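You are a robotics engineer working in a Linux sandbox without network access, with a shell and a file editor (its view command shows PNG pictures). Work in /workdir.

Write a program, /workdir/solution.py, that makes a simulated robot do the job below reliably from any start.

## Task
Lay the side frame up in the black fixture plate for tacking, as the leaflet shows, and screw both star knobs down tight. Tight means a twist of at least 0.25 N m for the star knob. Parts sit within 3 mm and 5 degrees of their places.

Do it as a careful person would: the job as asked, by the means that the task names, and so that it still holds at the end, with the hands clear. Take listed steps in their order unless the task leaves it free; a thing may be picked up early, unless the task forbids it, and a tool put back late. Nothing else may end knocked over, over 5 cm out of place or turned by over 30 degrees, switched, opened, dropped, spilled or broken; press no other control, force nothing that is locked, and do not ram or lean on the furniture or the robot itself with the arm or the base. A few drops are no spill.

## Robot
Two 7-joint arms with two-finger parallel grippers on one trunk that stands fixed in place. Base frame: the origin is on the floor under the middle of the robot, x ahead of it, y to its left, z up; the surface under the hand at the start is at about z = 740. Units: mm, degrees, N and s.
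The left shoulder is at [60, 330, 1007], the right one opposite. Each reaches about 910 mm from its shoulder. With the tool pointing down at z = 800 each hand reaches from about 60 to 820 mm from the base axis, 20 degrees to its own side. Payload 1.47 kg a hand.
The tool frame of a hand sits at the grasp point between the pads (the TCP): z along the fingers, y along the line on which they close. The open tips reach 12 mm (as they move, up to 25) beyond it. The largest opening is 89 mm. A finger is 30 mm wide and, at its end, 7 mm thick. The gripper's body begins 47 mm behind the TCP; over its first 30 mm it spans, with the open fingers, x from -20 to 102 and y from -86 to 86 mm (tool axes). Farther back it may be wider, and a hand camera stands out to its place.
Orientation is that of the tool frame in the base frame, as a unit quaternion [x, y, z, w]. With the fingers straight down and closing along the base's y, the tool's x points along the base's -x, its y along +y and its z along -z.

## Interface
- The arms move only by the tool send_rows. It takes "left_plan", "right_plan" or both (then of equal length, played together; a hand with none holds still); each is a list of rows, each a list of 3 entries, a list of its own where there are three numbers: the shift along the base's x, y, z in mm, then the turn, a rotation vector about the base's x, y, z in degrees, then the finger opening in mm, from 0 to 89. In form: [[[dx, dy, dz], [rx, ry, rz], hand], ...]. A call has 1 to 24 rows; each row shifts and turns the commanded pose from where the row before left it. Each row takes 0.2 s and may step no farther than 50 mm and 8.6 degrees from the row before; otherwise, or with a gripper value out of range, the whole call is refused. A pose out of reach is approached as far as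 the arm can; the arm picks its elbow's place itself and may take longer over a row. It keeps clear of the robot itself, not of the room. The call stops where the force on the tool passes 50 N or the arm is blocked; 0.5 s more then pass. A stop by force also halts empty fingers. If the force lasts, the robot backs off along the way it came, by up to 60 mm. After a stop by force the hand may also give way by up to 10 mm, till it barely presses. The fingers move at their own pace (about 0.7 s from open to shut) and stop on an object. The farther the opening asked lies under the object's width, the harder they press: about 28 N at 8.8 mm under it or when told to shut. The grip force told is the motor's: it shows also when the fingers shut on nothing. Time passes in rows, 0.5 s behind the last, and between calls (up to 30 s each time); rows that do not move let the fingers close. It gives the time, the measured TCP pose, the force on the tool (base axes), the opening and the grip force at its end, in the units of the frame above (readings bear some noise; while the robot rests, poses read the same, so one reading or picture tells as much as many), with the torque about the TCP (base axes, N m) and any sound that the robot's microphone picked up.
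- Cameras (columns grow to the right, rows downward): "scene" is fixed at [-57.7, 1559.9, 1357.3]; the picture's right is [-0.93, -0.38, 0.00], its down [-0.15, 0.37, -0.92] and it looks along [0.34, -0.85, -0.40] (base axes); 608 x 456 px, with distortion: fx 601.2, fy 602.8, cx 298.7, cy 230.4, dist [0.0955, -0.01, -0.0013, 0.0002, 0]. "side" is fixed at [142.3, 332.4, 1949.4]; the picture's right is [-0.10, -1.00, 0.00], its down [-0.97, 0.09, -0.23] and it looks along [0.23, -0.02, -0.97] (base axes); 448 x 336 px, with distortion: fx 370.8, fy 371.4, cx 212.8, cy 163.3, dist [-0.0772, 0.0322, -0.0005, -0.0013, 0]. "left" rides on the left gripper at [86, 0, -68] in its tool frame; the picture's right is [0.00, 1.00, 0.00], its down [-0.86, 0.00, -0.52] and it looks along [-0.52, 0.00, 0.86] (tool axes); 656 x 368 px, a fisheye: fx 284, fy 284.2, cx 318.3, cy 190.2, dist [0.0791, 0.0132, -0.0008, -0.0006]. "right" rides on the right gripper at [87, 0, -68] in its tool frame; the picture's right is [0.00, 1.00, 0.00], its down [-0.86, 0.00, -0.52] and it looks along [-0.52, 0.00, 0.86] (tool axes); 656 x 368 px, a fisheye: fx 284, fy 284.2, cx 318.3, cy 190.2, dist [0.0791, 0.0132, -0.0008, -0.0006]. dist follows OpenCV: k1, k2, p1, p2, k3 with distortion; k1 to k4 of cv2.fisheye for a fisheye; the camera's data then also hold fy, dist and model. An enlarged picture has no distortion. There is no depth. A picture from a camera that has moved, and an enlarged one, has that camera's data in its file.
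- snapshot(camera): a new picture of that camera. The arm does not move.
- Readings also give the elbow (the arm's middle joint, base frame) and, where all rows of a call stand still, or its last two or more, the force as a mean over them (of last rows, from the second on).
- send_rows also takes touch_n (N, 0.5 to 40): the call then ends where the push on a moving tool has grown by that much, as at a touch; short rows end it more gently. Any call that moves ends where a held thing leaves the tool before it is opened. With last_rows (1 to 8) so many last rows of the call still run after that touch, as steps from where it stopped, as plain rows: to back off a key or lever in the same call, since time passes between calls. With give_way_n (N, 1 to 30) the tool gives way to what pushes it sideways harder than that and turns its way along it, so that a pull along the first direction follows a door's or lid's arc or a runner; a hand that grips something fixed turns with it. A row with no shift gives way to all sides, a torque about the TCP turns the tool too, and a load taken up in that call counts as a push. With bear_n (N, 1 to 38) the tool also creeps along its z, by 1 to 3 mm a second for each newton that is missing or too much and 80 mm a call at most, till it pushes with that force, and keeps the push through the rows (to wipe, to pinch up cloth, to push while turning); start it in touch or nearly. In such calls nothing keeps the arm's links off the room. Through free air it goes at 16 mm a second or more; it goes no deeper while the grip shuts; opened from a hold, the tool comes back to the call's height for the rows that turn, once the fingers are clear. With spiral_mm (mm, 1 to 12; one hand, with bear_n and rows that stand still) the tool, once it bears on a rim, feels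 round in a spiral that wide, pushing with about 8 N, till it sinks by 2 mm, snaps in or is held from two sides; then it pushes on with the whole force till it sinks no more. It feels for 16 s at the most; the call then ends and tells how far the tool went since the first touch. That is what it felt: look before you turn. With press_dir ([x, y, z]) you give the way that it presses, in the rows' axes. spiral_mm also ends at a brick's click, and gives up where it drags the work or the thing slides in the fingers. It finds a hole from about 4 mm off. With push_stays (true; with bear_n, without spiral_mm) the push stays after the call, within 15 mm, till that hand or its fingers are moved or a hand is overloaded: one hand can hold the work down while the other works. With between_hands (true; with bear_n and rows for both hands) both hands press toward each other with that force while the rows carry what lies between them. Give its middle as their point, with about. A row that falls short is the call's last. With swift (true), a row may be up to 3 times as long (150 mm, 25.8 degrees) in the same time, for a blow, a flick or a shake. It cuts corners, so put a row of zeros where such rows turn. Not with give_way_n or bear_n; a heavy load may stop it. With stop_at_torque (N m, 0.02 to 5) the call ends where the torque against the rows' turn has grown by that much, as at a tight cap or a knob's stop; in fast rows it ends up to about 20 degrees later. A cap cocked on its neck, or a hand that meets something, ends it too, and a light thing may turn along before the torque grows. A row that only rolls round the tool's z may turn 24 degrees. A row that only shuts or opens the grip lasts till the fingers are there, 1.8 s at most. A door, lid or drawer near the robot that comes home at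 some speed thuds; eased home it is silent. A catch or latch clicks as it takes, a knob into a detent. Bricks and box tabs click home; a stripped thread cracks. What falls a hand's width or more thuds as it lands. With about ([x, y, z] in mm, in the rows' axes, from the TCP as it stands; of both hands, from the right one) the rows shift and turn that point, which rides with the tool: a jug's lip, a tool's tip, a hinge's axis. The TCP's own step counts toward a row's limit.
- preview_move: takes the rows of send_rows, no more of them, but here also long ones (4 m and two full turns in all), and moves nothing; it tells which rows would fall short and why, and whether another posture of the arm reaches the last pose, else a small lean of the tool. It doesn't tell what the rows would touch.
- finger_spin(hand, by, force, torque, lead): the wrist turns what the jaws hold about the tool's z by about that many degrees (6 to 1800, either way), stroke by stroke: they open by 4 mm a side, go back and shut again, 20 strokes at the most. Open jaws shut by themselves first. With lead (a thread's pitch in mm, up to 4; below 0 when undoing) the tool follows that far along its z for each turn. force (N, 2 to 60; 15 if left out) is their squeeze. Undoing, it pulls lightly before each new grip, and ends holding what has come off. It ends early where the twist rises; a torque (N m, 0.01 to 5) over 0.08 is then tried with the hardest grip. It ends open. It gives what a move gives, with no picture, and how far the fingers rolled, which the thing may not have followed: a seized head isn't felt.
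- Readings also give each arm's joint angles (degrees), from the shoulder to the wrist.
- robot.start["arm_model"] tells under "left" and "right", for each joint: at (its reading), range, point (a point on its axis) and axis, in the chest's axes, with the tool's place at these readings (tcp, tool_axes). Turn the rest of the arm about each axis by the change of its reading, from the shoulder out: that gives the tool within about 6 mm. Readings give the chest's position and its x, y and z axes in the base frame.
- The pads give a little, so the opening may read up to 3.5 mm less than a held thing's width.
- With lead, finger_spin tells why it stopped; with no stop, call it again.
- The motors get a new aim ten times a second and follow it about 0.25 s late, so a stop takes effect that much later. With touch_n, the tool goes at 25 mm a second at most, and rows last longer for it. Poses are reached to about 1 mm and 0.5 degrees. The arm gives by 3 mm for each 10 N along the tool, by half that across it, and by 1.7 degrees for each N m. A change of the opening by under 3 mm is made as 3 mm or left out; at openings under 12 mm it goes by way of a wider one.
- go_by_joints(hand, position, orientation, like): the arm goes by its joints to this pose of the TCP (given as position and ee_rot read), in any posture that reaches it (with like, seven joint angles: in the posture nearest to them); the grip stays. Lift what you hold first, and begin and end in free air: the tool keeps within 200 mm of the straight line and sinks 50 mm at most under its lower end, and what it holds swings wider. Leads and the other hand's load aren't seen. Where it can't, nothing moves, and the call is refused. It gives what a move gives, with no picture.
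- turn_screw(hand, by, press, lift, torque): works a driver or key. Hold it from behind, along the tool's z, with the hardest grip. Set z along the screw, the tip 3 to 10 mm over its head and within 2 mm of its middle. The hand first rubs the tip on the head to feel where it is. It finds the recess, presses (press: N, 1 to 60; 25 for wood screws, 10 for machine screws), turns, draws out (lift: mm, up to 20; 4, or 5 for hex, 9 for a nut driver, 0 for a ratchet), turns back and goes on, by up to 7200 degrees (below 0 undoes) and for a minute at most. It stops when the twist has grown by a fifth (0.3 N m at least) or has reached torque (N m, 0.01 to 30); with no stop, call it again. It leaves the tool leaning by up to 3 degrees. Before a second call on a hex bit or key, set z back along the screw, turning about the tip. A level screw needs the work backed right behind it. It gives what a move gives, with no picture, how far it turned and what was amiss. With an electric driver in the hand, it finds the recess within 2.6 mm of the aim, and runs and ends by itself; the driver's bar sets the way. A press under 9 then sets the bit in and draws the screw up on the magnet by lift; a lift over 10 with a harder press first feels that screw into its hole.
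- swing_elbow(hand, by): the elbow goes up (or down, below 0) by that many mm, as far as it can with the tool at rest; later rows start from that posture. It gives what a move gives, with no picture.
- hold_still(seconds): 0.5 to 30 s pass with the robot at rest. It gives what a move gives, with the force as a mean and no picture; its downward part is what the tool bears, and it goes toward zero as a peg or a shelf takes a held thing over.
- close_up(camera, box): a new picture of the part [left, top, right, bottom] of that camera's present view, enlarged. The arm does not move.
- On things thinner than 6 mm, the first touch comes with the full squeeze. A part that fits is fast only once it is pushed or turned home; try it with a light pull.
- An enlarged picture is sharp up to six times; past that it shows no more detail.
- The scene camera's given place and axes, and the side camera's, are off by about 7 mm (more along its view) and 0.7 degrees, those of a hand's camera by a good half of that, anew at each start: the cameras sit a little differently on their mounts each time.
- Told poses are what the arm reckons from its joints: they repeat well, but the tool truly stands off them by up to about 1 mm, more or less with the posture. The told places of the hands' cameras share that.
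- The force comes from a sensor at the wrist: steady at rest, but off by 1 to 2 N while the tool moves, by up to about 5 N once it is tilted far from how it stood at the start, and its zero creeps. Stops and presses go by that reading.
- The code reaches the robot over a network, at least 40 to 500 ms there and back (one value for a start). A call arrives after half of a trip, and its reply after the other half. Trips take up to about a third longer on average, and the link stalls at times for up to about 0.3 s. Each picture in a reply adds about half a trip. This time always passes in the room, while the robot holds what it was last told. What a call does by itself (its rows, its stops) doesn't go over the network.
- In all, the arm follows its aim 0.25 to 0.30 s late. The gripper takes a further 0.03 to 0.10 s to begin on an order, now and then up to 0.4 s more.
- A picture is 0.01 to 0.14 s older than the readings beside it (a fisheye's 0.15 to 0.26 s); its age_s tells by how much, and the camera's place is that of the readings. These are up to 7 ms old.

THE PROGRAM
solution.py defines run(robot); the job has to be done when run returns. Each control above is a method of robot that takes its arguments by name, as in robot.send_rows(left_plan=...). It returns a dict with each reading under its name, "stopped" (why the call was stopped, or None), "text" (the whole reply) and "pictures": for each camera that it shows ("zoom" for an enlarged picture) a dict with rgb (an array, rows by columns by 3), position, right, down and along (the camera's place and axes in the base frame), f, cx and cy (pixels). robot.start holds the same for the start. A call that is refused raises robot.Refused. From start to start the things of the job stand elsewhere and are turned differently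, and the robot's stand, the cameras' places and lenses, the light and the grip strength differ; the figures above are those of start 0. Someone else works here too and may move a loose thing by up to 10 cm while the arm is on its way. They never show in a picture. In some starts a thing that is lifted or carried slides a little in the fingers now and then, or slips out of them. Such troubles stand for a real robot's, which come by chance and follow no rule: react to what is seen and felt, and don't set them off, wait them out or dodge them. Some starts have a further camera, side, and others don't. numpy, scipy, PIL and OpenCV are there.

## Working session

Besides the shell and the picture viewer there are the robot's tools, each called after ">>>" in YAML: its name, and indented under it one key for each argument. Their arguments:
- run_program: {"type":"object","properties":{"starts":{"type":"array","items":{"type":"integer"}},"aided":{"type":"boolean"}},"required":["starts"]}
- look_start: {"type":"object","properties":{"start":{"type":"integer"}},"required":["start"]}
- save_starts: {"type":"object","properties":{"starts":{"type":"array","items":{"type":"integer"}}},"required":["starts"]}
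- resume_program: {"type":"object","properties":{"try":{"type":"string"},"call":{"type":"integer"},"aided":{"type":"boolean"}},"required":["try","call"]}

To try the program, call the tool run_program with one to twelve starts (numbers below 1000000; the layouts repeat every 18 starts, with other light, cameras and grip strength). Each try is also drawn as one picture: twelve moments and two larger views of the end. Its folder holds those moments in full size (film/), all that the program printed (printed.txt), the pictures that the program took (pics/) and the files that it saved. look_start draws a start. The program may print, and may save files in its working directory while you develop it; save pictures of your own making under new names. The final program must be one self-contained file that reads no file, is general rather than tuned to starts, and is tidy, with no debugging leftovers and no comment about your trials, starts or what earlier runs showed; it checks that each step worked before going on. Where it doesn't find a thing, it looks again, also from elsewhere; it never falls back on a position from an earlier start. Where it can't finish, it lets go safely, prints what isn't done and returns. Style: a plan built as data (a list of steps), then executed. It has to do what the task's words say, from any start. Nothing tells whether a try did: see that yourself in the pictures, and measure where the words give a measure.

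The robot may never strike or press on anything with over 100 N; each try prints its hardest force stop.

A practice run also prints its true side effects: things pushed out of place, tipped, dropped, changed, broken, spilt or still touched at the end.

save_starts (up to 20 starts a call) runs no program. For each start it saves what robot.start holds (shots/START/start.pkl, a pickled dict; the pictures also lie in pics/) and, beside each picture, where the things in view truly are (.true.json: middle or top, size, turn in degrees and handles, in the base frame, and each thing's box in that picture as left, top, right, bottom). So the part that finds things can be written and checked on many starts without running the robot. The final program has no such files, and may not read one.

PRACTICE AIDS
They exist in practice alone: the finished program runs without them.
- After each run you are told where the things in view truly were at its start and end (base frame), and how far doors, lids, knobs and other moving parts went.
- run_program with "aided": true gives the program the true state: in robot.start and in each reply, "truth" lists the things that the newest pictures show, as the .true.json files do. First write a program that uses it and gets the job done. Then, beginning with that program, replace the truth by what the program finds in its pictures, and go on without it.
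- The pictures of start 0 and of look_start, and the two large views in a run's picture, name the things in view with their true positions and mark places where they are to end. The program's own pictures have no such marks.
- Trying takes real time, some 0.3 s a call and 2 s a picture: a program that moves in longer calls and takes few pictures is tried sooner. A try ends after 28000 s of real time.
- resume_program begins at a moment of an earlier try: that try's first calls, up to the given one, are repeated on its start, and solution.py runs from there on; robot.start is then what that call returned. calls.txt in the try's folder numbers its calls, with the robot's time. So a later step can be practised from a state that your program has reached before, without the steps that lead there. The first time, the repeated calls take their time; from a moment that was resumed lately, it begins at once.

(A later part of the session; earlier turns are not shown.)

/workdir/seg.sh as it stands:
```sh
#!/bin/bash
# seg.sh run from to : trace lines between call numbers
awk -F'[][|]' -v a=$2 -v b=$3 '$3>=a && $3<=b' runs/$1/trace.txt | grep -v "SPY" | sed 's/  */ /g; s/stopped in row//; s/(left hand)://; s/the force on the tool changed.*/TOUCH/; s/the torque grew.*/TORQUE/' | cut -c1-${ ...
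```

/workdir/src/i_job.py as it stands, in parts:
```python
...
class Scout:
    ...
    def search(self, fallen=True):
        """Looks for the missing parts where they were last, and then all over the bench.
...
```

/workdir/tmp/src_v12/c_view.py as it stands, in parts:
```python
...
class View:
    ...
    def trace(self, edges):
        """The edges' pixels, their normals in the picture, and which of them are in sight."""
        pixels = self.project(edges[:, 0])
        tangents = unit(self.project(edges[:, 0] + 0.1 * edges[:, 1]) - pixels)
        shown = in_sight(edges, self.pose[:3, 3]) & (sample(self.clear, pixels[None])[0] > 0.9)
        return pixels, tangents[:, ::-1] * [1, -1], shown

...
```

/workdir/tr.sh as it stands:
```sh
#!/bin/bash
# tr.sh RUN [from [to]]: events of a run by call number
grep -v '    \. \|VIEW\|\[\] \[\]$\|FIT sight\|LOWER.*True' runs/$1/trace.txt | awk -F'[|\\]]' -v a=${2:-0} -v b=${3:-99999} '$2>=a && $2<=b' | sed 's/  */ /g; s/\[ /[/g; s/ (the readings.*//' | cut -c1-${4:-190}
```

```bash
cd /workdir; grep -n "INJECTED" runs/049_start156/trace.txt | cut -c1-120; ./tr.sh 049_start156 780 1200 190 | grep -v "FIND\|FAST\|SPOT.*None" | head -70
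```

```text
380:[694|303] INJECTED cross tube [555.6 184.2 908.  175.2   0.4]
757:[1279|594] INJECTED clamp bar [550.2 -27.5 878.5 116.1   0. ]
955:[1631|755] INJECTED star knob [ 478.6  193.9  866.  -100.9    0.5]
[1671|780] ANY star knob [125, 126, 127, 128] spot [418.6 201.9 775. ] sure 0.48 mid [410.35 203.74 751.58] z [0.02 -0.05 -1. ] truth None None None
[1671|780] ANY star knob [125, 126, 127, 128] spot [418.6 201.9 775. ] sure 0.48 mid [410.19 203.76 751.58] z [0.01 -0.06 -1. ] truth None None None
[1671|780] TIPPED star knob [410.1 204.4 763.6 118.1 3.2] z [0.02 -0.05 -1. ] [125, 126, 127, 128]
[1702|784] FIT refit KNOB view 129 d [3.5 0.15 0. 0. 0. -0.51] sup [0.93 0.6 ]
[1702|784] MOVE star knob left direct 0.5 pick [357.5 293.2 768.1 150. 0. ] 49.3 put [556. 262.4 877.1 -60. 0. ] 49.3
[1705|786] FIT refit KNOB view 130 d [-0.44 -0.63 0. 0. 0. -0.1 ] sup [0.94 0.6 ]
[1825|844] TIGHT True 0.44
[1825|844] SCREW 43 -0.90199999999993
[1828|846] STEP star knob (0, -62)
[1828|846] TROUBLE no star knob can be taken
[1862|860] SPOT star knob [131, 132, 133] [410.35 203.74 755. ]
[1880|870] ANY star knob [134, 135, 136, 137] spot [410.35 203.74 755. ] sure 0.47 mid [411. 203.26 751.33] z [-0.02 0. -1. ] truth None None None
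[1880|870] ANY star knob [134, 135, 136, 137] spot [410.35 203.74 755. ] sure 0.48 mid [410.58 203.59 751.73] z [0. -0.06 -1. ] truth None None None
[1880|870] TIPPED star knob [410.5 204.4 763.7 57.5 3.7] z [0. -0.06 -1. ] [134, 135, 136, 137]
[1880|870] TROUBLE no star knob can be taken
[1924|882] SPOT star knob [138, 139, 140] [410.58 203.59 745. ]
[1940|892] ANY star knob [141, 142, 143, 144] spot [410.58 203.59 745. ] sure 0.48 mid [410.22 203.66 751.28] z [-0. -0.04 -1. ] truth None None None
[1940|892] ANY star knob [141, 142, 143, 144] spot [410.58 203.59 745. ] sure 0.48 mid [411.27 203.28 751.12] z [0. 0.02 -1. ] truth None None None
[1940|892] TIPPED star knob [411.2 203. 763.1 58.6 1.2] z [0. 0.02 -1. ] [141, 142, 143, 144]
[1940|892] TROUBLE no star knob can be taken
[1984|904] SPOT star knob [145, 146, 147] [411.27 203.28 745. ]
[2001|914] ANY star knob [148, 149, 150, 151] spot [411.27 203.28 745. ] sure 0.48 mid [411.1 203.04 751.15] z [0. 0.02 -1. ] truth None None None
[2001|914] ANY star knob [148, 149, 150, 151] spot [411.27 203.28 745. ] sure 0.47 mid [410.92 203.72 751.42] z [-0.05 0.01 -1. ] truth None None None
[2001|914] TIPPED star knob [411. 202.8 763.1 -122.3 1.4] z [0. 0.02 -1. ] [148, 149, 150, 151]
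[2001|914] TROUBLE no star knob can be taken
[2044|926] SPOT star knob [152, 153, 154] [411.1 203.04 765. ]
[2061|936] ANY star knob [155, 156, 157, 158] spot [411.1 203.04 765. ] sure 0.48 mid [410.24 203.39 751.83] z [-0.07 -0.02 -1. ] truth None None None
[2061|936] ANY star knob [155, 156, 157, 158] spot [411.1 203.04 765. ] sure 0.48 mid [410.9 203.69 752.14] z [0.01 -0.07 -1. ] truth None None None
[2061|936] TIPPED star knob [410.8 204.5 764.1 117. 3.9] z [0.01 -0.07 -1. ] [155, 156, 157, 158]
[2061|936] TROUBLE no star knob can be taken
[2104|948] SPOT star knob [159, 160, 161] [410.9 203.69 765. ]
[2121|958] ANY star knob [162, 163, 164, 165] spot [410.9 203.69 765. ] sure 0.47 mid [410.85 204.27 752.02] z [0.05 -0.06 -1. ] truth None None None
[2121|958] ANY star knob [162, 163, 164, 165] spot [410.9 203.69 765. ] sure 0.48 mid [410.78 204.39 752.38] z [0.07 -0.07 -0.99] truth None None None
[2121|958] TIPPED star knob [409.9 205.2 764.3 58.4 5.7] z [0.07 -0.07 -0.99] [162, 163, 164, 165]
[2121|958] DRAG star knob left [409.9 205.2 764.3 58.4 5.7] to [354.9 205.2 764.3 58.4 5.7] tool [410.8 204.4 765.6 180. 0. ]
[2186|976] SPOT star knob [166, 167, 168] [366.78 200.39 765. ]
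[2203|986] ANY star knob [169, 170, 171, 172] spot [366.78 200.39 765. ] sure 0.48 mid [358.09 203.42 751.44] z [0.04 -0.03 -1. ] truth None None None
[2203|986] ANY star knob [169, 170, 171, 172] spot [366.78 200.39 765. ] sure 0.47 mid [358.35 203.58 751.27] z [0. -0.04 -1. ] truth None None None
[2203|986] TIPPED star knob [357.6 203.8 763.4 59.1 2.9] z [0.04 -0.03 -1. ] [169, 170, 171, 172]
[2203|986] TROUBLE no star knob can be taken
[2242|996] SPOT star knob [173, 174, 175] [358.09 203.42 745. ]
[2260|1006] ANY star knob [176, 177, 178, 179] spot [358.09 203.42 745. ] sure 0.49 mid [358.05 202.1 751.1 ] z [0.01 -0.01 -1. ] truth None None None
[2260|1006] ANY star knob [176, 177, 178, 179] spot [358.09 203.42 745. ] sure 0.49 mid [357.73 202.74 751.53] z [0.02 -0.05 -1. ] truth None None None
[2260|1006] TIPPED star knob [357.5 203.3 763.5 57.5 3.1] z [0.02 -0.05 -1. ] [176, 177, 178, 179]
[2260|1006] TROUBLE no star knob can be taken
[2300|1016] SPOT star knob [180, 181, 182] [357.73 202.74 765. ]
[2320|1028] ANY star knob [183, 184, 185, 186] spot [357.73 202.74 765. ] sure 0.49 mid [358.18 202.19 752.44] z [-0.07 -0.01 -1. ] truth None None None
[2320|1028] ANY star knob [183, 184, 185, 186] spot [357.73 202.74 765. ] sure 0.48 mid [357.46 202.74 752.19] z [0.03 -0.05 -1. ] truth None None None
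[2320|1028] TIPPED star knob [359.1 202.3 764.4 -63.8 4.2] z [-0.07 -0.01 -1. ] [183, 184, 185, 186]
[2320|1028] MOVE star knob right ASIDE 96.2 pick [349.8 203. 769.3 176.2 45.9] 51 put [502.1 -78.6 770.6 120. 40. ] 51
[2405|1056] SPOT star knob [187, 188, 189] [484. -71. 775.]
[2419|1064] ANY star knob [190, 191, 192, 193] spot [484. -71. 775.] sure 0.51 mid [485.71 -70.68 759.1 ] z [-0.52 0.85 0.08] truth None None None
[2419|1064] ANY star knob [190, 191, 192, 193] spot [484. -71. 775.] sure 0.52 mid [485.66 -70.47 758.78] z [-0.49 0.87 0.08] truth None None None
[2419|1064] TIPPED star knob [491.5 -80.9 757.8 22.1 85.2] z [-0.49 0.87 0.08] [190, 191, 192, 193]
[2419|1064] MOVE star knob left ASIDE 43.9 pick [482.6 -65.3 771.1 119.4 5.2] 51 put [421.9 -44.6 769.9 120. 32. ] 51
[2463|1074] SHORT [422.1 -45. 805.1 120. 32. ] 8 "_elbow: [-9.2, -346.9, 1296.0]\nleft joints allow a turn about the tool's z of: [190.0, -150.0]\nchest position: [0.1, 0.0, 1007.2]\nchest a
[2464|1075] SHORT [422.1 -45. 805.1 120. 32. ] 5 "\nright_elbow: [-9.2, -346.9, 1296.0]\nleft joints allow a turn about the tool's z of: [190.0, -150.0]\nchest position: [0.1, -0.1, 1007.2]\
[2465|1076] SHORT [422.1 -45. 805.1 120. 32. ] 5 "\nright_elbow: [-9.2, -346.9, 1296.0]\nleft joints allow a turn about the tool's z of: [190.0, -150.0]\nchest position: [0.1, -0.1, 1007.2]\
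[2465|1076] TROUBLE the left hand does not reach
[2465|1076] DRIVE the left hand does not reach goal [422.1 -45. 805.1 120. 32. ] n 7 [48.8 47.46 0. 73.98 -5.91 90.07 -9.54]
[2467|1077] SHORT [455. -47.1 805.1 30. 32. ] 22 "\nright_elbow: [-9.2, -346.9, 1296.0]\nleft joints allow a turn about the tool's z of: [190.0, -150.0]\nchest position: [0.1, -0.1, 1007.2]\
[2468|1078] SHORT [455. -47.1 805.1 30. 32. ] 22 "\nright_elbow: [-9.2, -346.9, 1296.0]\nleft joints allow a turn about the tool's z of: [190.0, -150.0]\nchest position: [0.1, -0.1, 1007.2]\
[2469|1079] SHORT [455. -47.1 805.1 30. 32. ] 22 "\nright_elbow: [-9.2, -346.9, 1296.0]\nleft joints allow a turn about the tool's z of: [190.0, -150.0]\nchest position: [0.1, -0.1, 1007.2]\
[2469|1079] TROUBLE the left hand does not reach
[2469|1079] DRIVE the left hand does not reach goal [455. -47.1 805.1 30. 32. ] n 21 [53.38 26.91 0. 112.85 -46.4 46.62 -62. ]
[2471|1080] SHORT [455. -47.1 805.1 30. 32. ] 22 "elbow: [-9.2, -346.9, 1296.0]\nleft joints allow a turn about the tool's z of: [190.0, -150.0]\nchest position: [0.1, -0.1, 1007.2]\nchest a
[2472|1081] SHORT [455. -47.1 805.1 30. 32. ] 22 "\nright_elbow: [-9.2, -346.9, 1296.0]\nleft joints allow a turn about the tool's z of: [190.0, -150.0]\nchest position: [0.1, -0.1, 1007.2]\
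[2473|1082] SHORT [455. -47.1 805.1 30. 32. ] 22 "\nright_elbow: [-9.2, -346.9, 1296.0]\nleft joints allow a turn about the tool's z of: [190.0, -150.0]\nchest position: [0.1, -0.1, 1007.2]\
[2473|1082] TROUBLE the left hand does not reach
[2473|1082] DRIVE the left hand does not reach goal [455. -47.1 805.1 30. 32. ] n 21 [53.38 26.91 0. 112.85 -46.4 46.62 -62. ]
```

View /workdir/runs/049_start156/film.png

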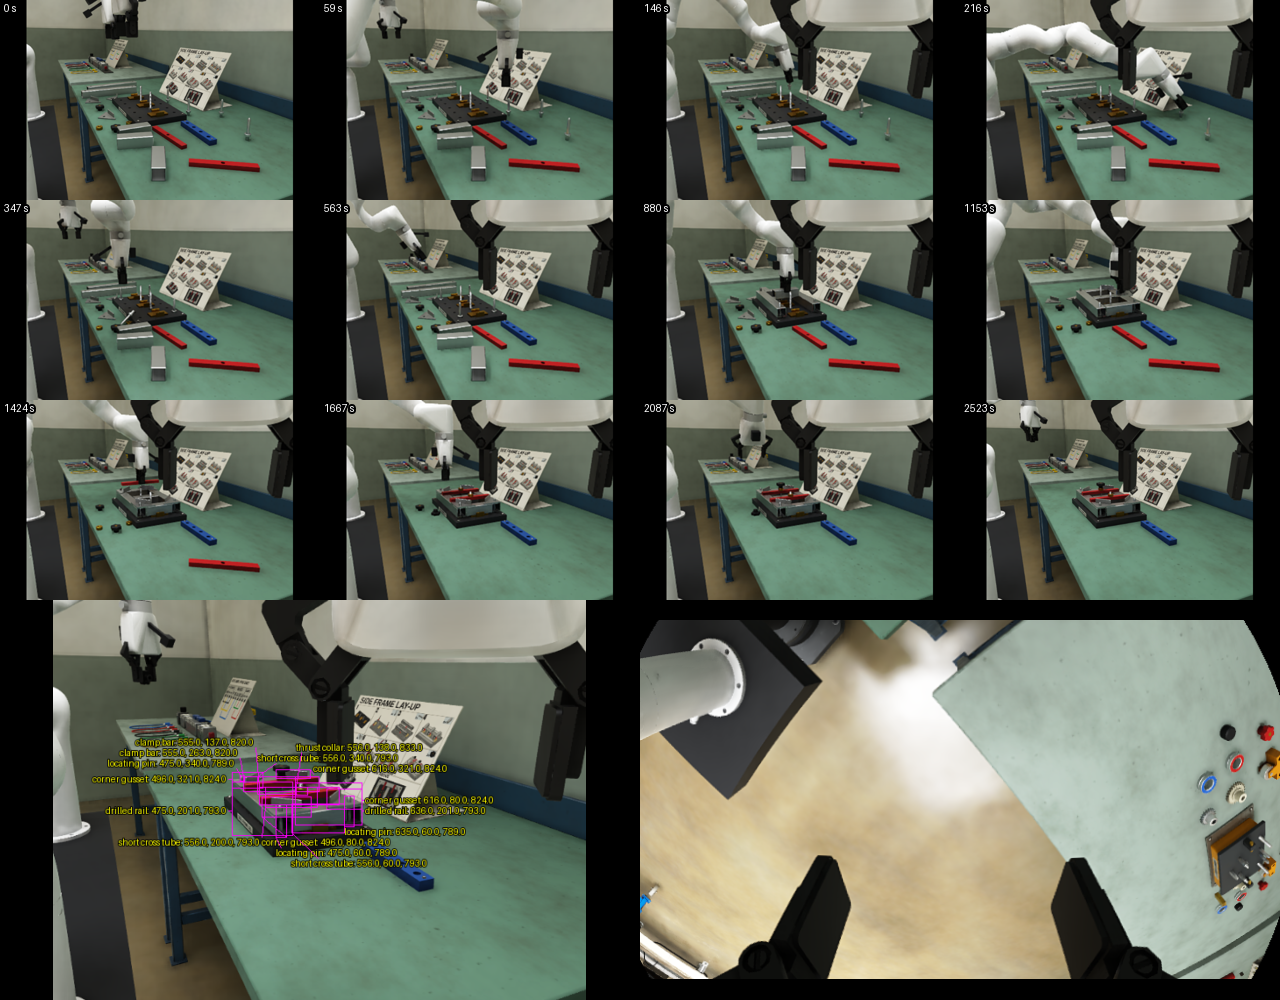

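```bash
cd /workdir && ./seg.sh 049_start156 1064 1084 230 | grep -v "SHORT\|FIND"; ls runs/049_start156; grep -n "^107[3-6]" runs/049_start156/calls.txt | cut -c1-400; cat runs/*/printed.txt | grep -o "the [a-z ]* slipped out" | sort | uniq -c; ls runs | wc -l
```

```text
[2419|1064] VIEW 193
[2419|1064] ANY star knob [190, 191, 192, 193] spot [484. -71. 775.] sure 0.51 mid [485.71 -70.68 759.1 ] z [-0.52 0.85 0.08] truth None None None
[2419|1064] ANY star knob [190, 191, 192, 193] spot [484. -71. 775.] sure 0.52 mid [485.66 -70.47 758.78] z [-0.49 0.87 0.08] truth None None None
[2419|1064] TIPPED star knob [491.5 -80.9 757.8 22.1 85.2] z [-0.49 0.87 0.08] [190, 191, 192, 193]
[2419|1064] MOVE star knob left ASIDE 43.9 pick [482.6 -65.3 771.1 119.4 5.2] 51 put [421.9 -44.6 769.9 120. 32. ] 51
[2444|1065] . r [ 299.8 -639.7 1068.7 -130.1 0.4] J [-11 -21 -34 117 -12 81 -91] F [0.2, -1.4, -0.1] M [0.21, 0.0, -0.01] gap 88.9 
[2450|1066] . l [482.3 -65.5 851.3 119.7 5. ] J [ 172 -43 -118 103 -45 57 11] F [0.2, 1.6, 1.1] M [-0.22, 0.03, 0.03] gap 88.9 
[2451|1067] . l [482.7 -65.3 825.7 119.3 5.3] J [ 173 -46 -120 104 -48 54 12] F [0.0, 1.7, 1.3] M [-0.24, 0.0, 0.04] gap 88.9 
[2452|1068] . l [482.8 -65.3 826.1 119.3 5.3] J [ 173 -45 -120 104 -48 54 12] F [0.0, 1.7, 1.3] M [-0.23, 0.01, 0.04] gap 88.9 
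[2454|1069] . l [482.8 -65.3 826. 119.3 5.3] J [ 173 -45 -120 104 -48 54 12] F [0.0, 1.7, 1.4] M [-0.23, 0.01, 0.03] gap 50.8 
[2457|1070] . l [481.1 -65.5 771.7 119.2 5.1] J [ 172 -55 -119 103 -59 54 17] F [-0.3, 2.1, 1.0] M [-0.29, -0.04, 0.04] gap 50.8 
[2458|1071] . l [482.7 -65.5 771.4 119.7 4.9] J [ 173 -55 -120 103 -59 54 17] F [0.1, 2.0, 0.7] M [-0.27, 0.01, 0.04] gap 50.8 
[2460|1072] . l [482.4 -65.6 771.6 119.7 4.9] J [ 173 -55 -120 103 -59 54 17] F [-0.1, 1.5, 1.3] M [-0.19, 0.01, 0.04] gap 41.8 
[2461|1073] . l [482.4 -65.3 795.4 119.7 4.9] J [ 172 -53 -117 103 -57 56 16] F [0.0, 1.6, 0.8] M [-0.22, 0.02, 0.03] gap 41.8 
[2463|1074] . l [451.7 -50.9 794.7 119.6 14. ] J [175 -81 -92 88 -76 101 23] F [-0.2, 1.6, 0.5] M [-0.24, -0.05, 0.08] gap 41.8 
[2464|1075] . l [452.7 -49.5 794.5 120. 13.8] J [175 -81 -92 88 -76 101 23] F [-0.2, 1.6, 0.7] M [-0.25, -0.05, 0.07] gap 41.8 
[2465|1076] . l [452.6 -49.5 794.5 120. 13.8] J [175 -81 -92 88 -76 101 23] F [-0.3, 1.5, 0.6] M [-0.23, -0.06, 0.07] gap 41.8 
[2465|1076] TROUBLE the left hand does not reach
[2465|1076] DRIVE the left hand does not reach goal [422.1 -45. 805.1 120. 32. ] n 7 [48.8 47.46 0. 73.98 -5.91 90.07 -9.54]
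[2467|1077] . l [453.8 -48.9 794.5 119.6 13.9] J [175 -81 -92 88 -76 101 22] F [-0.3, 1.3, 0.4] M [-0.19, -0.05, 0.07] gap 41.8 
[2468|1078] . l [453.7 -49. 794.6 119.6 13.9] J [175 -81 -92 88 -76 101 22] F [-0.4, 1.4, 0.5] M [-0.21, -0.06, 0.06] gap 41.8 
[2469|1079] . l [454.4 -48. 794.4 119.1 13.9] J [175 -81 -92 88 -76 101 22] F [-0.3, 1.5, 0.5] M [-0.24, -0.06, 0.06] gap 41.8 
[2469|1079] TROUBLE the left hand does not reach
[2469|1079] DRIVE the left hand does not reach goal [455. -47.1 805.1 30. 32. ] n 21 [ 53.38 26.91 0. 112.85 -46.4 46.62 -62. ]
[2471|1080] . l [456.1 -47.7 794.4 118.5 14.6] J [176 -81 -92 87 -76 102 21] F [-0.2, 1.6, 0.5] M [-0.25, -0.04, 0.07] gap 41.8 
[2472|1081] . l [456. -46.9 794.2 118. 14.3] J [175 -81 -92 87 -76 102 21] F [-0.4, 1.5, 0.6] M [-0.23, -0.06, 0.06] gap 41.8 
[2473|1082] . l [456.5 -47.3 795.1 117.5 14.3] J [175 -81 -92 87 -76 102 20] F [-0.4, 1.4, 0.6] M [-0.23, -0.07, 0.06] gap 41.8 
[2473|1082] TROUBLE the left hand does not reach
[2473|1082] DRIVE the left hand does not reach goal [455. -47.1 805.1 30. 32. ] n 21 [ 53.38 26.91 0. 112.85 -46.4 46.62 -62. ]
[2475|1083] . l [457.2 -46.2 794.9 117.5 14.3] J [175 -81 -92 87 -76 102 20] F [-0.2, 1.4, 0.6] M [-0.23, -0.05, 0.07] gap 41.8 
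[2476|1084] . l [458.2 -45.8 794.7 117. 14.7] J [176 -81 -92 87 -76 102 19] F [-0.6, 1.7, 0.6] M [-0.26, -0.11, 0.06] gap 41.8 
bench.pkl
calls.txt
fallen.pkl
film
film.png
fits.pkl
pics
printed.txt
solution.py
trace.txt
views.pkl
1073:1073 2463.9 s send_rows
1074:1074 2464.8 s send_rows
1075:1075 2466.9 s send_rows
1076:1076 2467.9 s send_rows
      4 the clamp bar slipped out
      5 the collar slipped out
     12 the cross tube slipped out
     16 the gusset slipped out
     13 the pin slipped out
     14 the rail slipped out
      6 the star knob slipped out
167
```

```bash
cd /workdir && cat src/d_kin.py; cat t57.py | head -50
```

```text
# ---------------------------------------------------------------- arms

class Chain:
    """An arm's kinematics, solved with the elbow straight up."""
    WRIST = np.array([0, 0, -247.0])
    NEAREST, FARTHEST = 212.0, 722.0

    def __init__(self, start, side):
        model = start["arm_model"][side]
        chest = frame(*start["chest position"])
        self.at = np.array(model["at"])
        self.points = apply(chest, model["point"])
        self.axes = np.array(model["axis"]) / np.linalg.norm(model["axis"], axis=1)[:, None]
        self.limits = np.array(model["range"]) + [[10, -10], [5, -5], [10, -10], [33, -9],
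                                                  [60, -60], [105, -50], [17, -17]]
        self.tool = frame(*apply(chest, model["tcp"]))
        self.tool[:3, :3] = Rotation.from_matrix(np.transpose(model["tool_axes"])).as_matrix()
        self.shoulder = self.points[0]
        self.sense = 1 if side == "left" else -1

    def forward(self, joints):
        """The tool's pose and the Jacobian (mm and radians)."""
        turns = Rotation.from_rotvec(self.axes * (joints - self.at)[:, None], degrees=True).as_matrix()
        rot, shift, axes, points = np.eye(3), np.zeros(3), [], []
        for turn, axis, point in zip(turns, self.axes, self.points):
            axes.append(rot @ axis)
            points.append(rot @ point + shift)
            rot = rot @ turn
            shift = points[-1] - rot @ point
        pose = frame(*(rot @ self.tool[:3, 3] + shift))
        pose[:3, :3] = rot @ self.tool[:3, :3]
        return pose, np.c_[np.cross(axes, pose[:3, 3] - points), axes].T

    def polar(self, point):
        """Bearing and level distance from the shoulder."""
        x, y = point[:2] - self.shoulder[:2]
        return np.degrees(np.arctan2(y, x)), np.hypot(x, y)

    def around(self, bearing, radius):
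        return self.shoulder[:2] + radius * frame(yaw=bearing)[:2, 0]

    def roll_for(self, pose):
        """About the last joint's angle at this pose."""
        return wrap(self.sense * (heading(pose) - self.polar(apply(pose, self.WRIST))[0]) - 180)

    def headroom(self, pose):
        """How far the tool can rise from this pose; below 0 if the pose is out of reach."""
        wrist = apply(pose, self.WRIST)
        radius = self.polar(wrist)[1]
        if not self.NEAREST <= radius <= self.FARTHEST:
            return -1
        height, span = wrist[2] - self.shoulder[2], np.sqrt(self.FARTHEST ** 2 - radius ** 2)
        return span - height if height > -span else -1

    def solve(self, pose):
        """Joint angles that reach the pose well within their ranges, or None."""
        if self.headroom(pose) < 0:
            return None
        joints = np.array([-self.sense * self.polar(apply(pose, self.WRIST))[0], 0, 0, 110, 0, 60, self.roll_for(pose)])
        free = [0, 1, 3, 4, 5, 6]
        scale = np.array([1, 1, 1, 300, 300, 300.0])
        for _ in range(25):
            now, jacobian = self.forward(joints)
            error = np.r_[pose[:3, 3] - now[:3, 3], np.radians(turn_of(pose @ inverse(now)))] * scale
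            if np.linalg.norm(error) < 0.5:
                allowed = (joints >= self.limits[:, 0]) & (joints <= self.limits[:, 1])
                return joints if allowed.all() else None
            jacobian = jacobian[:, free] * scale[:, None]
            step = np.degrees(np.linalg.solve(jacobian.T @ jacobian + 50 * np.eye(6), jacobian.T @ error))
            joints[free] += step * min(1, 25 / max(np.abs(step).max(), 1e-9))
        return None

    def arc(self, start, goal, roll, pull, step):
        """Poses that take the wrist round the shoulder, turning the way the last joint allows."""
        ends = np.array([self.polar(apply(pose, self.WRIST)) for pose in (start, goal)])
        swing, stretch = ends[1] - ends[0]
        expected = swing + self.sense * (self.roll_for(goal) - roll)
        yaw = expected + wrap(heading(goal) - heading(start) - expected)
        tip = turn_of(inverse(frame(yaw=yaw) @ start) @ goal)
        length = np.linalg.norm([np.radians(swing) * ends[:, 1].max(), abs(stretch) + np.pi * abs(pull),
                                 goal[2, 3] - start[2, 3], 4 * np.linalg.norm(tip), 5.9 * yaw])
        poses = []
        for t in np.linspace(0, 1, int(length / step) + 2):
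            pose = frame(yaw=yaw * t) @ start @ nudge(np.r_[0, 0, 0, tip * t])
            wrist = self.around(*ends[0] + [swing * t, stretch * t - pull * np.sin(np.pi * t)])
            pose[:2, 3] += wrist - apply(pose, self.WRIST)[:2]
            pose[2, 3] = start[2, 3] + (goal[2, 3] - start[2, 3]) * t
            poses.append(pose)
        return poses
import sys, glob, re
from multiprocessing import Pool
from t56 import *
runs = {}
for f in sorted(glob.glob('runs/*/bench.pkl')):
    n = int(re.search(r'start(\d+)', f).group(1)); r = f.split('/')[1]
    try:
        j = load(r)
        if len(j.bench.loose) == 19 and all(lean(t.pose) < 1 for t in j.bench.loose): runs[n % 18] = r
    except Exception as e: pass
def case(a):
    lay, k = a
    j = load(runs[lay]); rng = np.random.default_rng(100*lay + k)
    done = PLAN[:4 + k % 2]
    j.bench.fixed += j.built(done)
    rails = [t for t in j.bench.loose if t.shape is RAIL]
    j.bench.loose = [t for t in j.bench.loose if t.shape is not PIN and t not in rails[:1 + k % 2]]
    relief = j.bench.relief()
    for _ in range(4000):
        s = rng.uniform(0, 1); c = rails[0].pose[:2, 3] * s + (1 - s) * j.plates[j.left][:2, 3] + rng.normal(size=2) * 60
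        pose = frame(*c, 760, rng.uniform(0, 360)) @ frame(roll=90) @ frame(z=-20)
        pts = apply(pose, cloud(RAIL.solids))
        if relief.room(pts + [0, 0, 2]) >= 0 and min(within(j.bench.outline, p) for p in apply(pose, RAIL.corners)) > 0: break
    else: return lay, k, None, []
    t = Thing(RAIL, pose, tipped=True); j.bench.loose.append(t); log = []
    for n in range(6):
        m = j.choose(PLAN[4], [t])
        if not m: return lay, k, P(pose), log + ['none']
        if m.thing is not t:
            log.append(f'clear {m.thing.shape.name}'); m.thing.pose = m.seat; continue
        if m.part and lean(m.seat) < 60: return lay, k, P(pose), log + [f'right {m.cost:.0f}']
        log.append(f"{'move' if m.part else 'drag'} {m.cost:.0f}"); t.pose = m.seat
    return lay, k, P(pose), log + ['LOOP']
if __name__ == '__main__':
    print(len(runs))
    with Pool(8) as p:
        res = p.map(case, [(l, k) for l in runs for k in range(4)], 1)
    for r in res:
        if len(r[3]) != 1 or 'none' in r[3]: print(r)
    print(sum(len(r[3]) == 1 and 'none' not in r[3] for r in res), len(res))
```

```bash
cd /workdir && grep "\. l" runs/049_start156/trace.txt | awk -F'[|\\]]' '$2>=946 && $2<=1066' | sed 's/  */ /g; s/ F .*//' | awk 'NR%1==0' | cut -c1-100 | head -60; grep -c swing_elbow runs/*/calls.txt | grep -v ":0" ; python3 - <<'EOF'
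import glob,re
import numpy as np
# how large does J3 get, per run
for f in sorted(glob.glob('/workdir/runs/04[2-9]*/trace.txt')):
    m={'l':0,'r':0}; n=0
    for line in open(f):
        k=re.search(r'\. ([lr]) .* J \[(.*?)\]',line)
        if k:
            j=list(map(int,k.group(2).split())); m[k.group(1)]=max(m[k.group(1)],abs(j[2]))
        n+='TROUBLE' in line and 'does not reach' in line
    print(f.split('/')[3],m,n,end=' | ')
EOF
```

```text
[2103|946] . l [ 402.4 193.6 1010.2 50.2 19.7] J [ 11 -14 0 124 17 80 -123]
[2104|947] . l [ 402.6 193.9 1010.4 50.3 19.6] J [ 11 -14 0 124 17 80 -123]
[2106|949] . l [377.2 175.5 911.7 40.2 0.3] J [ 15 -19 10 145 4 54 -117]
[2111|951] . l [381.4 228.9 913.6 140.1 30.8] J [ 5 -41 11 170 44 28 -60]
[2114|953] . l [451.6 188.9 912.3 160.2 0.2] J [-19 -8 38 133 6 53 -5]
[2115|954] . l [451.6 189.4 912.4 160.1 0.2] J [ 19 -6 1 133 0 53 0]
[2116|955] . l [451.6 189.3 912.5 160.1 0.2] J [ 19 -6 1 133 0 53 0]
[2121|957] . l [403. 246.2 912.3 -79.6 0.3] J [ 4 -19 10 146 4 53 111]
[2156|959] . l [410.7 203.5 805.2 179.9 0.4] J [ 15 -1 5 148 -1 32 20]
[2157|960] . l [ 410.8 203.5 804.8 -180. 0.4] J [ 15 -1 5 149 -1 32 20]
[2159|961] . l [410.2 204.3 790.2 179.9 0.4] J [ 15 2 5 149 -1 29 21]
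[2162|962] . l [ 358. 203.2 790.3 -180. 0.6] J [ 17 -7 7 159 1 27 23]
[2163|963] . l [ 356.1 203.9 802.9 -180. 0.4] J [ 17 -10 7 159 1 31 22]
[2167|964] . l [ 410.4 218.3 1009.6 -89.9 19.7] J [ 0 -16 25 125 -11 78 118]
[2169|965] . l [ 410.5 218.5 1009.3 -89.9 19.7] J [ 27 -14 2 125 -17 79 123]
[2170|966] . l [ 410.5 218.5 1009.7 -89.9 19.7] J [ 26 -14 2 125 -17 79 123]
[2171|967] . l [ 410.5 218.6 1009.6 -89.9 19.7] J [ 26 -14 2 125 -17 79 123]
[2176|969] . l [ 381. 228. 1007.7 140.1 31.1] J [ 49 -61 -36 160 -30 47 -3]
[2178|970] . l [ 380.7 228.3 1007.5 140.2 31. ] J [ 11 -50 0 161 20 44 -41]
[2179|971] . l [ 380.6 228.3 1007.8 140.2 31. ] J [ 11 -51 0 161 20 44 -41]
[2183|973] . l [ 402.6 194.5 1010.1 50.2 19.9] J [ 38 -16 -24 125 12 78 -118]
[2185|974] . l [ 402.3 194.3 1009.7 50.4 19.9] J [ 11 -14 0 124 18 80 -124]
[2186|975] . l [ 402.4 194.4 1010. 50.2 20. ] J [ 11 -14 0 124 18 80 -124]
[2188|977] . l [332.1 174.9 912. 37.1 0.3] J [ 17 -28 12 152 7 55 -119]
[2192|979] . l [349.8 234.6 912.9 116.9 31.2] J [ 4 -43 0 168 39 44 -85]
[2195|981] . l [406.9 183.3 912.6 157.2 0.2] J [-15 -17 36 141 12 54 -10]
[2197|982] . l [406.7 183.3 911.9 157.2 0.2] J [ 23 -14 0 141 0 53 0]
[2198|983] . l [406.7 183.3 912.1 157.2 0.2] J [ 23 -14 0 141 0 53 0]
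[2203|985] . l [361.7 242.9 912.2 -83.1 0.4] J [ 2 -28 14 152 8 55 106]
[2228|987] . l [ 358.6 216.3 1010.4 -92.6 20.2] J [ 3 -26 25 133 -8 79 115]
[2229|988] . l [ 358.4 216.5 1010.2 -92.7 20.1] J [ 35 -23 -1 133 -18 82 125]
[2230|989] . l [ 358.2 216.6 1010.1 -92.7 20.1] J [ 35 -24 -1 133 -18 82 125]
[2236|991] . l [ 341. 237.4 1007.9 117.2 31.2] J [ 58 -77 -45 158 -32 64 -22]
[2238|992] . l [ 341.2 236.8 1007.1 117.2 31. ] J [ -1 -52 0 158 32 63 -76]
[2239|993] . l [ 341.1 237. 1007.5 117.2 31. ] J [ -1 -52 0 158 32 63 -76]
[2242|995] . l [ 349. 193.8 1009.6 46.7 20.3] J [ 19 -24 -5 133 16 81 -123]
[2245|997] . l [323.6 177.8 892.5 37. 0.3] J [ 22 -28 8 156 5 52 -117]
[2249|999] . l [341.3 238.3 893.1 117.2 31.2] J [ 9 -43 -5 172 37 40 -85]
[2252|1001] . l [397.4 186.5 892.5 156.9 0.3] J [ -9 -16 32 144 11 50 -9]
[2254|1002] . l [397.3 186.1 891.8 156.9 0.3] J [ 23 -14 0 145 0 49 0]
[2255|1003] . l [397.4 186.1 892.1 156.9 0.3] J [ 23 -14 0 145 0 49 0]
[2260|1005] . l [353. 246.5 892.6 -83.1 0.4] J [ 2 -28 14 156 9 52 106]
[2286|1007] . l [ 358.3 216. 1010.2 -93.1 20.2] J [ 3 -26 26 133 -8 79 114]
[2287|1008] . l [ 358.3 216.2 1009.8 -93.1 20.2] J [ 35 -23 -1 133 -18 82 125]
[2288|1009] . l [ 358.2 216. 1010.1 -93.2 20.2] J [ 35 -24 -1 133 -18 82 125]
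[2294|1011] . l [ 339.8 237. 1007.8 116.8 31. ] J [ 59 -78 -45 158 -33 64 -22]
[2296|1012] . l [ 339.4 236.6 1007. 116.8 30.8] J [ -1 -53 0 158 31 64 -76]
[2297|1013] . l [ 339.4 236.8 1007.8 116.7 30.9] J [ -1 -53 0 158 31 64 -76]
[2300|1015] . l [ 348.9 193. 1009.9 47. 20.1] J [ 19 -24 -5 133 16 81 -122]
[2303|1017] . l [323.6 176.9 911.8 36.9 0.2] J [ 20 -30 9 154 6 56 -118]
[2307|1019] . l [340.4 237.8 912.3 117. 30.9] J [ 6 -46 -2 170 36 45 -83]
[2310|1021] . l [397.1 185.1 912.8 156.7 0.3] J [-12 -19 34 143 13 54 -11]
[2312|1022] . l [396.9 185.4 912.5 156.7 0.3] J [ 23 -16 0 143 0 53 0]
[2313|1023] . l [397. 185.3 912.8 156.7 0.3] J [ 23 -16 0 143 0 53 0]
[2318|1025] . l [353.1 245.3 912.2 -83. 0.3] J [ 0 -30 15 154 9 56 105]
[2319|1026] . l [353.5 245.4 911.8 -83.1 0.3] J [ 16 -29 0 154 0 55 113]
[2320|1027] . l [353.4 245.4 911.7 -83.1 0.3] J [ 16 -29 0 154 0 55 113]
[2345|1029] . l [ 299.2 640. 1070.3 129.9 0.1] J [ 28 -43 -56 115 -34 92 -70]
[2450|1066] . l [482.3 -65.5 851.3 119.7 5. ] J [ 172 -43 -118 103 -45 57 11]
runs/007_start0/calls.txt:8
042_start129 {'l': 100, 'r': 34} 0 | 042_start130 {'l': 52, 'r': 51} 0 | 042_start131 {'l': 49, 'r': 113} 0 | 042_start132 {'l': 70, 'r': 41} 0 | 042_start133 {'l': 102, 'r': 41} 0 | 042_start134 {'l': 80, 'r': 59} 0 | 043_start135 {'l': 113, 'r': 49} 0 | 043_start136 {'l': 94, 'r': 50} 0 | 043_start137 {'l': 52, 'r': 53} 0 | 043_start138 {'l': 152, 'r': 112} 2 | 043_start139 {'l': 57, 'r': 50} 0 | 043_start140 {'l': 74, 'r': 113} 0 | 044_start141 {'l': 39, 'r': 51} 0 | 044_start142 {'l': 48, 'r': 110} 0 | 044_start143 {'l': 53, 'r': 44} 0 | 044_start144 {'l': 52, 'r': 42} 0 | 044_start145 {'l': 45, 'r': 41} 0 | 045_start146 {'l': 122, 'r': 115} 9 | 045_start147 {'l': 142, 'r': 52} 0 | 045_start148 {'l': 62, 'r': 31} 0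 | 045_start149 {'l': 63, 'r': 51} 0 | 045_start150 {'l': 117, 'r': 54} 1 | 045_start151 {'l': 80, 'r': 114} 2 | 046_start146 {'l': 94, 'r': 93} 11 | 047_start146 {'l': 97, 'r': 54} 0 | 048_start150 {'l': 79, 'r': 94} 6 | 049_start152 {'l': 82, 'r': 113} 2 | 049_start153 {'l': 126, 'r': 35} 0 | 049_start154 {'l': 119, 'r': 44} 0 | 049_start155 {'l': 134, 'r': 106} 0 | 049_start156 {'l': 153, 'r': 39} 12 | 049_start157 {'l': 148, 'r': 49} 0 | 
```

```bash
cd /workdir && grep -n -B3 -A8 swing_elbow runs/007_start0/solution.py | head -60; cat runs/007_start0/printed.txt | cut -c1-220 | head -50
```

```text
60-            if np.hypot(*e[:2])<.35: break
61-            x.rows(h,[[list(e),[0,0,0],x.op[h]]])
62-    def pick(p,yaw,w,op,tilt=0,up=920):
63:        x.go(h,[p[0],p[1],up],yaw,tilt,op=op); robot.swing_elbow(hand=h,by=300); x.go(h,p,yaw,tilt,step=25); settle(p)
64-        x.op[h]=max(0,w-12); info(x.rows(h,[[[0,0,0],[0,0,0],x.op[h]]]))
65-        off=x.pose(h)[0]-p
66-        x.go(h,[p[0],p[1],up],yaw,tilt,step=25); info(robot.hold_still(seconds=.5))
67-        x.snap(h,[174,60,474,360],'held')
68-        return off
69-    def put(p,yaw,depth,op,tilt=0,up=920,spiral=4,release=True,zoom=True):
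70-        p=np.array(p,float)
71-        x.go(h,[p[0],p[1],up],yaw,tilt); x.go(h,p+[0,0,depth+4],yaw,tilt,step=25); settle(p+[0,0,depth+4])
--
80-            q=x.pose(h)[0]; x.go(h,[q[0],q[1],up],yaw,tilt,step=25)
81-    x.yaw['left']=251; x.op['left']=40
82-    def up():
83:        r=robot.swing_elbow(hand=h,by=300); x.last=r; print('elbow',r['left_joint angles'],r['left_elbow'],r['left_position'],r['t']); extra(r)
84-    x.go(h,[400,274,950],251); up(); up()
85-    for p in [(205,340),(227,400),(256,272),(233,237),(240,480),(212,-148)]:
86-        p0,R0=x.pose(h)
87-        for dy in (-160,-70,20):
88-            print(p,251+dy,robot.preview_move(left_plan=[[[0,0,0],[0,0,dy],40],[[p[0]-p0[0],p[1]-p0[1],-50],[0,0,0],40],[[0,0,-133],[0,0,0],40]])['text'])
89-    for (px,py,a),s in zip([(419,-4,-95),(473,-54,-93)],[1,-1]):
90-        pick(np.array([px,py,767]),180+a,22,40,up=930)
91-        put(PL+[0,62*s,48+27],180,36,34,up=930)
left go [400 274 950] 251 0 err [-0.2  0.1 -0.5] [-0.13  0.19  0.13] [99.9, 76.8, -119.9, 136.4, 59.0, 99.9, 28.3] [-0.4, 0.0, -0.2] 40.0
elbow [166.4, 25.0, -159.2, 142.4, 9.9, 61.5, 71.8] [-11.9, 292.8, 1293.0] [400.2, 275.1, 949.7] 379.6
   >> ['left hand out of reach, approached as far as the arm can: row 1']
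elbow [166.3, 25.0, -159.1, 142.4, 10.0, 61.6, 71.7] [-12.9, 293.1, 1293.0] [400.2, 274.8, 950.1] 380.7
   >> ['left hand out of reach, approached as far as the arm can: row 1']
(205, 340) 91 left hand would fall short: row 3 (row 3: the arm would meet the robot's body; short by 91.0 mm and 0.0 degrees; another posture of the arm reaches the last pose)
(205, 340) 181 left hand would fall short: row 3 (row 3: the arm would meet the robot's body; short by 90.0 mm and 0.0 degrees; another posture of the arm reaches the last pose)
(205, 340) 271 left hand would fall short: row 3 (row 3: the arm would meet the robot's body; short by 90.0 mm and 0.0 degrees; another posture of the arm reaches the last pose)
(227, 400) 91 left hand would fall short: row 3 (row 3: the arm would meet the robot's body; short by 62.0 mm and 0.0 degrees; another posture of the arm reaches the last pose)
(227, 400) 181 left hand would fall short: row 3 (row 3: the arm would meet the robot's body; short by 61.0 mm and 0.0 degrees; another posture of the arm reaches the last pose)
(227, 400) 271 left hand would fall short: row 3 (row 3: the arm would meet the robot's body; short by 60.0 mm and 0.0 degrees; another posture of the arm reaches the last pose)
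(256, 272) 91 left hand would fall short: row 3 (row 3: the arm would meet the robot's body; short by 19.0 mm and 0.0 degrees; another posture of the arm reaches the last pose)
(256, 272) 181 left hand would fall short: row 3 (row 3: the arm would meet the robot's body; short by 18.0 mm and 0.0 degrees; another posture of the arm reaches the last pose)
(256, 272) 271 left hand would fall short: row 3 (row 3: the arm would meet the robot's body; short by 21.0 mm and 0.0 degrees; another posture of the arm reaches the last pose)
(233, 237) 91 left hand would fall short: row 3 (row 3: the arm would meet the robot's body; short by 58.0 mm and 0.0 degrees; another posture of the arm reaches the last pose)
(233, 237) 181 left hand would fall short: row 3 (row 3: the arm would meet the robot's body; short by 55.0 mm and 0.0 degrees; another posture of the arm reaches the last pose)
(233, 237) 271 left hand would fall short: row 3 (row 3: the arm would meet the robot's body; short by 58.0 mm and 0.0 degrees; another posture of the arm reaches the last pose)
(240, 480) 91 every row is in reach
(240, 480) 181 every row is in reach
(240, 480) 271 every row is in reach
(212, -148) 91 every row is in reach
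(212, -148) 181 every row is in reach
(212, -148) 271 every row is in reach
left go [419  -4 930] 85 0 err [-0.1 -0.8 -1.2] [0.25 0.07 0.06] [159.1, -15.9, -111.5, 115.3, -17.1, 60.2, -39.3] [-0.4, 0.2, 0.1] 40.0
left go [419  -4 767] 85 0 err [ 0.1 -0.1  0. ] [-0.08  0.08  0.06] [167.2, -41.0, -121.8, 120.6, -49.4, 47.0, -18.6] [-0.4, -0.1, 0.1] 40.0
    None [419.0, -4.0, 767.1] [-0.5, 0.2, 0.4] [0.0, -0.06, -0.01] 22.0 27.9 397.0
left go [419  -4 930] 85 0 err [-0.2 -0.2 -0.1] [-0.25 -0.07 -0.11] [149.9, -28.1, -97.7, 114.7, -31.0, 64.6, -29.5] [-0.3, -0.1, -1.9] 22.0
    None [418.8, -4.1, 930.3] [-0.4, -0.1, -1.7] [0.01, -0.06, 0.02] 22.0 27.8 400.7
left go [454.9 362.5 930. ] 180 0 err [-0.4  0.8  0.3] [ 0.11 -0.   -0.11] [68.5, -31.7, -66.2, 133.8, -32.4, 64.2, 21.3] [-0.3, -0.1, -1.7] 22.0
left go [454.9 362.5 879.2] 180 0 err [ 0.2 -0.3  0.3] [ 0.11 -0.   -0.23] [73.7, -27.7, -75.4, 138.1, -33.6, 54.6, 21.1] [-0.6, 0.2, -1.6] 22.0
STOP stopped in row 24 (left hand): the force on the tool changed by as much as was asked; the commanded pose now lies on the row's line, as far along as the tool got
    stopped in row 24 (left hand): the force on the tool changed by as much as was asked; the commanded pose now lies on the row's line, as far along as the tool got [455.4, 362.7, 839.4] [-0.5, -0.2, 1.1] [-0.01, 0.1, 0
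   left to go [0.5 0.2 0.2]
    None [455.4, 362.7, 839.4] [-0.4, -0.3, -0.1] [0.04, -0.06, 0.01] 33.6 0.1 418.0
left go [455.4 362.7 930. ] 180 0 err [-0.5  0.   0.7] [-0.   -0.34  0.34] [67.6, -31.0, -65.5, 134.0, -31.6, 63.5, 21.0] [-0.2, -0.1, 0.2] 33.6
left go [473 -54 930] 87 0 err [-0.5 -0.1 -1.3] [ 0.4  -0.25 -0.08] [170.7, -39.2, -111.4, 95.5, -38.5, 72.6, -25.7] [-0.4, -0.1, 0.3] 39.7
left go [473 -54 767] 87 0 err [0.  0.  0.4] [-0.24  0.09 -0.08] [174.0, -54.6, -120.2, 101.9, -55.5, 58.4, -17.0] [-0.4, -0.1, 0.2] 39.7
    None [473.2, -54.0, 767.6] [-0.2, 0.1, 0.3] [-0.05, -0.05, 0.0] 22.0 28.3 428.3
left go [473 -54 930] 87 0 err [ 1.1  0.  -0.2] [0.17 0.16 0.  ] [168.8, -43.1, -107.1, 94.7, -42.4, 75.1, -23.6] [-0.3, -0.1, -1.7] 22.0
    None [474.1, -54.0, 929.5] [-0.3, -0.2, -1.7] [0.03, -0.05, 0.01] 22.0 28.3 432.0
left go [454.9 238.5 930. ] 180 0 err [-0.7  0.8 -0.4] [-0.23  0.    0.11] [85.5, -27.3, -66.7, 132.7, -28.3, 61.8, 35.6] [-0.3, 0.1, -1.4] 22.0
left go [454.9 238.5 879.2] 180 0 err [ 0.4 -0.4  0.1] [ 0.34 -0.23  0.11] [91.8, -21.7, -76.3, 137.0, -27.8, 51.8, 34.6] [-0.2, -0.2, -1.5] 22.0
STOP stopped in row 24 (left hand): the force on the tool changed by as much as was asked; the commanded pose now lies on the row's line, as far along as the tool got
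    stopped in row 24 (left hand): the force on the tool changed by as much as was asked; the commanded pose now lies on the row's line, as far along as the tool got [455.0, 238.8, 840.7] [-0.2, 0.3, 0.4] [0.01, -0.14, 0
   left to go [0.1 0.3 1.5]
    None [455.0, 238.7, 840.7] [-0.3, -0.1, 0.1] [-0.01, -0.06, 0.01] 33.6 0.1 447.2
left go [455.  238.7 930. ] 180 0 err [-1.2  0.3 -0.1] [-0.11 -0.23  0.  ] [84.7, -26.8, -66.0, 132.9, -27.9, 61.5, 35.3] [-0.6, -0.2, 0.1] 33.6
left go [457.5 651.  930. ] 180 0 err [ 0.   1.  -0.1] [-0.11 -0.23  0.  ] [72.3, -44.4, -93.5, 108.0, -46.2, 74.7, -7.3] [-0.4, -0.2, -0.1] 41.5
left go [457.5 651.  767. ] 180 0 err [ 0.   0.  -1.2] [ 0.11  0.34 -0.11] [100.8, -34.2, -137.9, 117.1, -35.0, 41.8, -15.0] [-0.4, 0.0, 0.0] 41.5
    None [457.6, 650.8, 766.0] [-0.3, 0.1, 0.0] [0.0, -0.04, 0.01] 24.9 27.7 457.9
```

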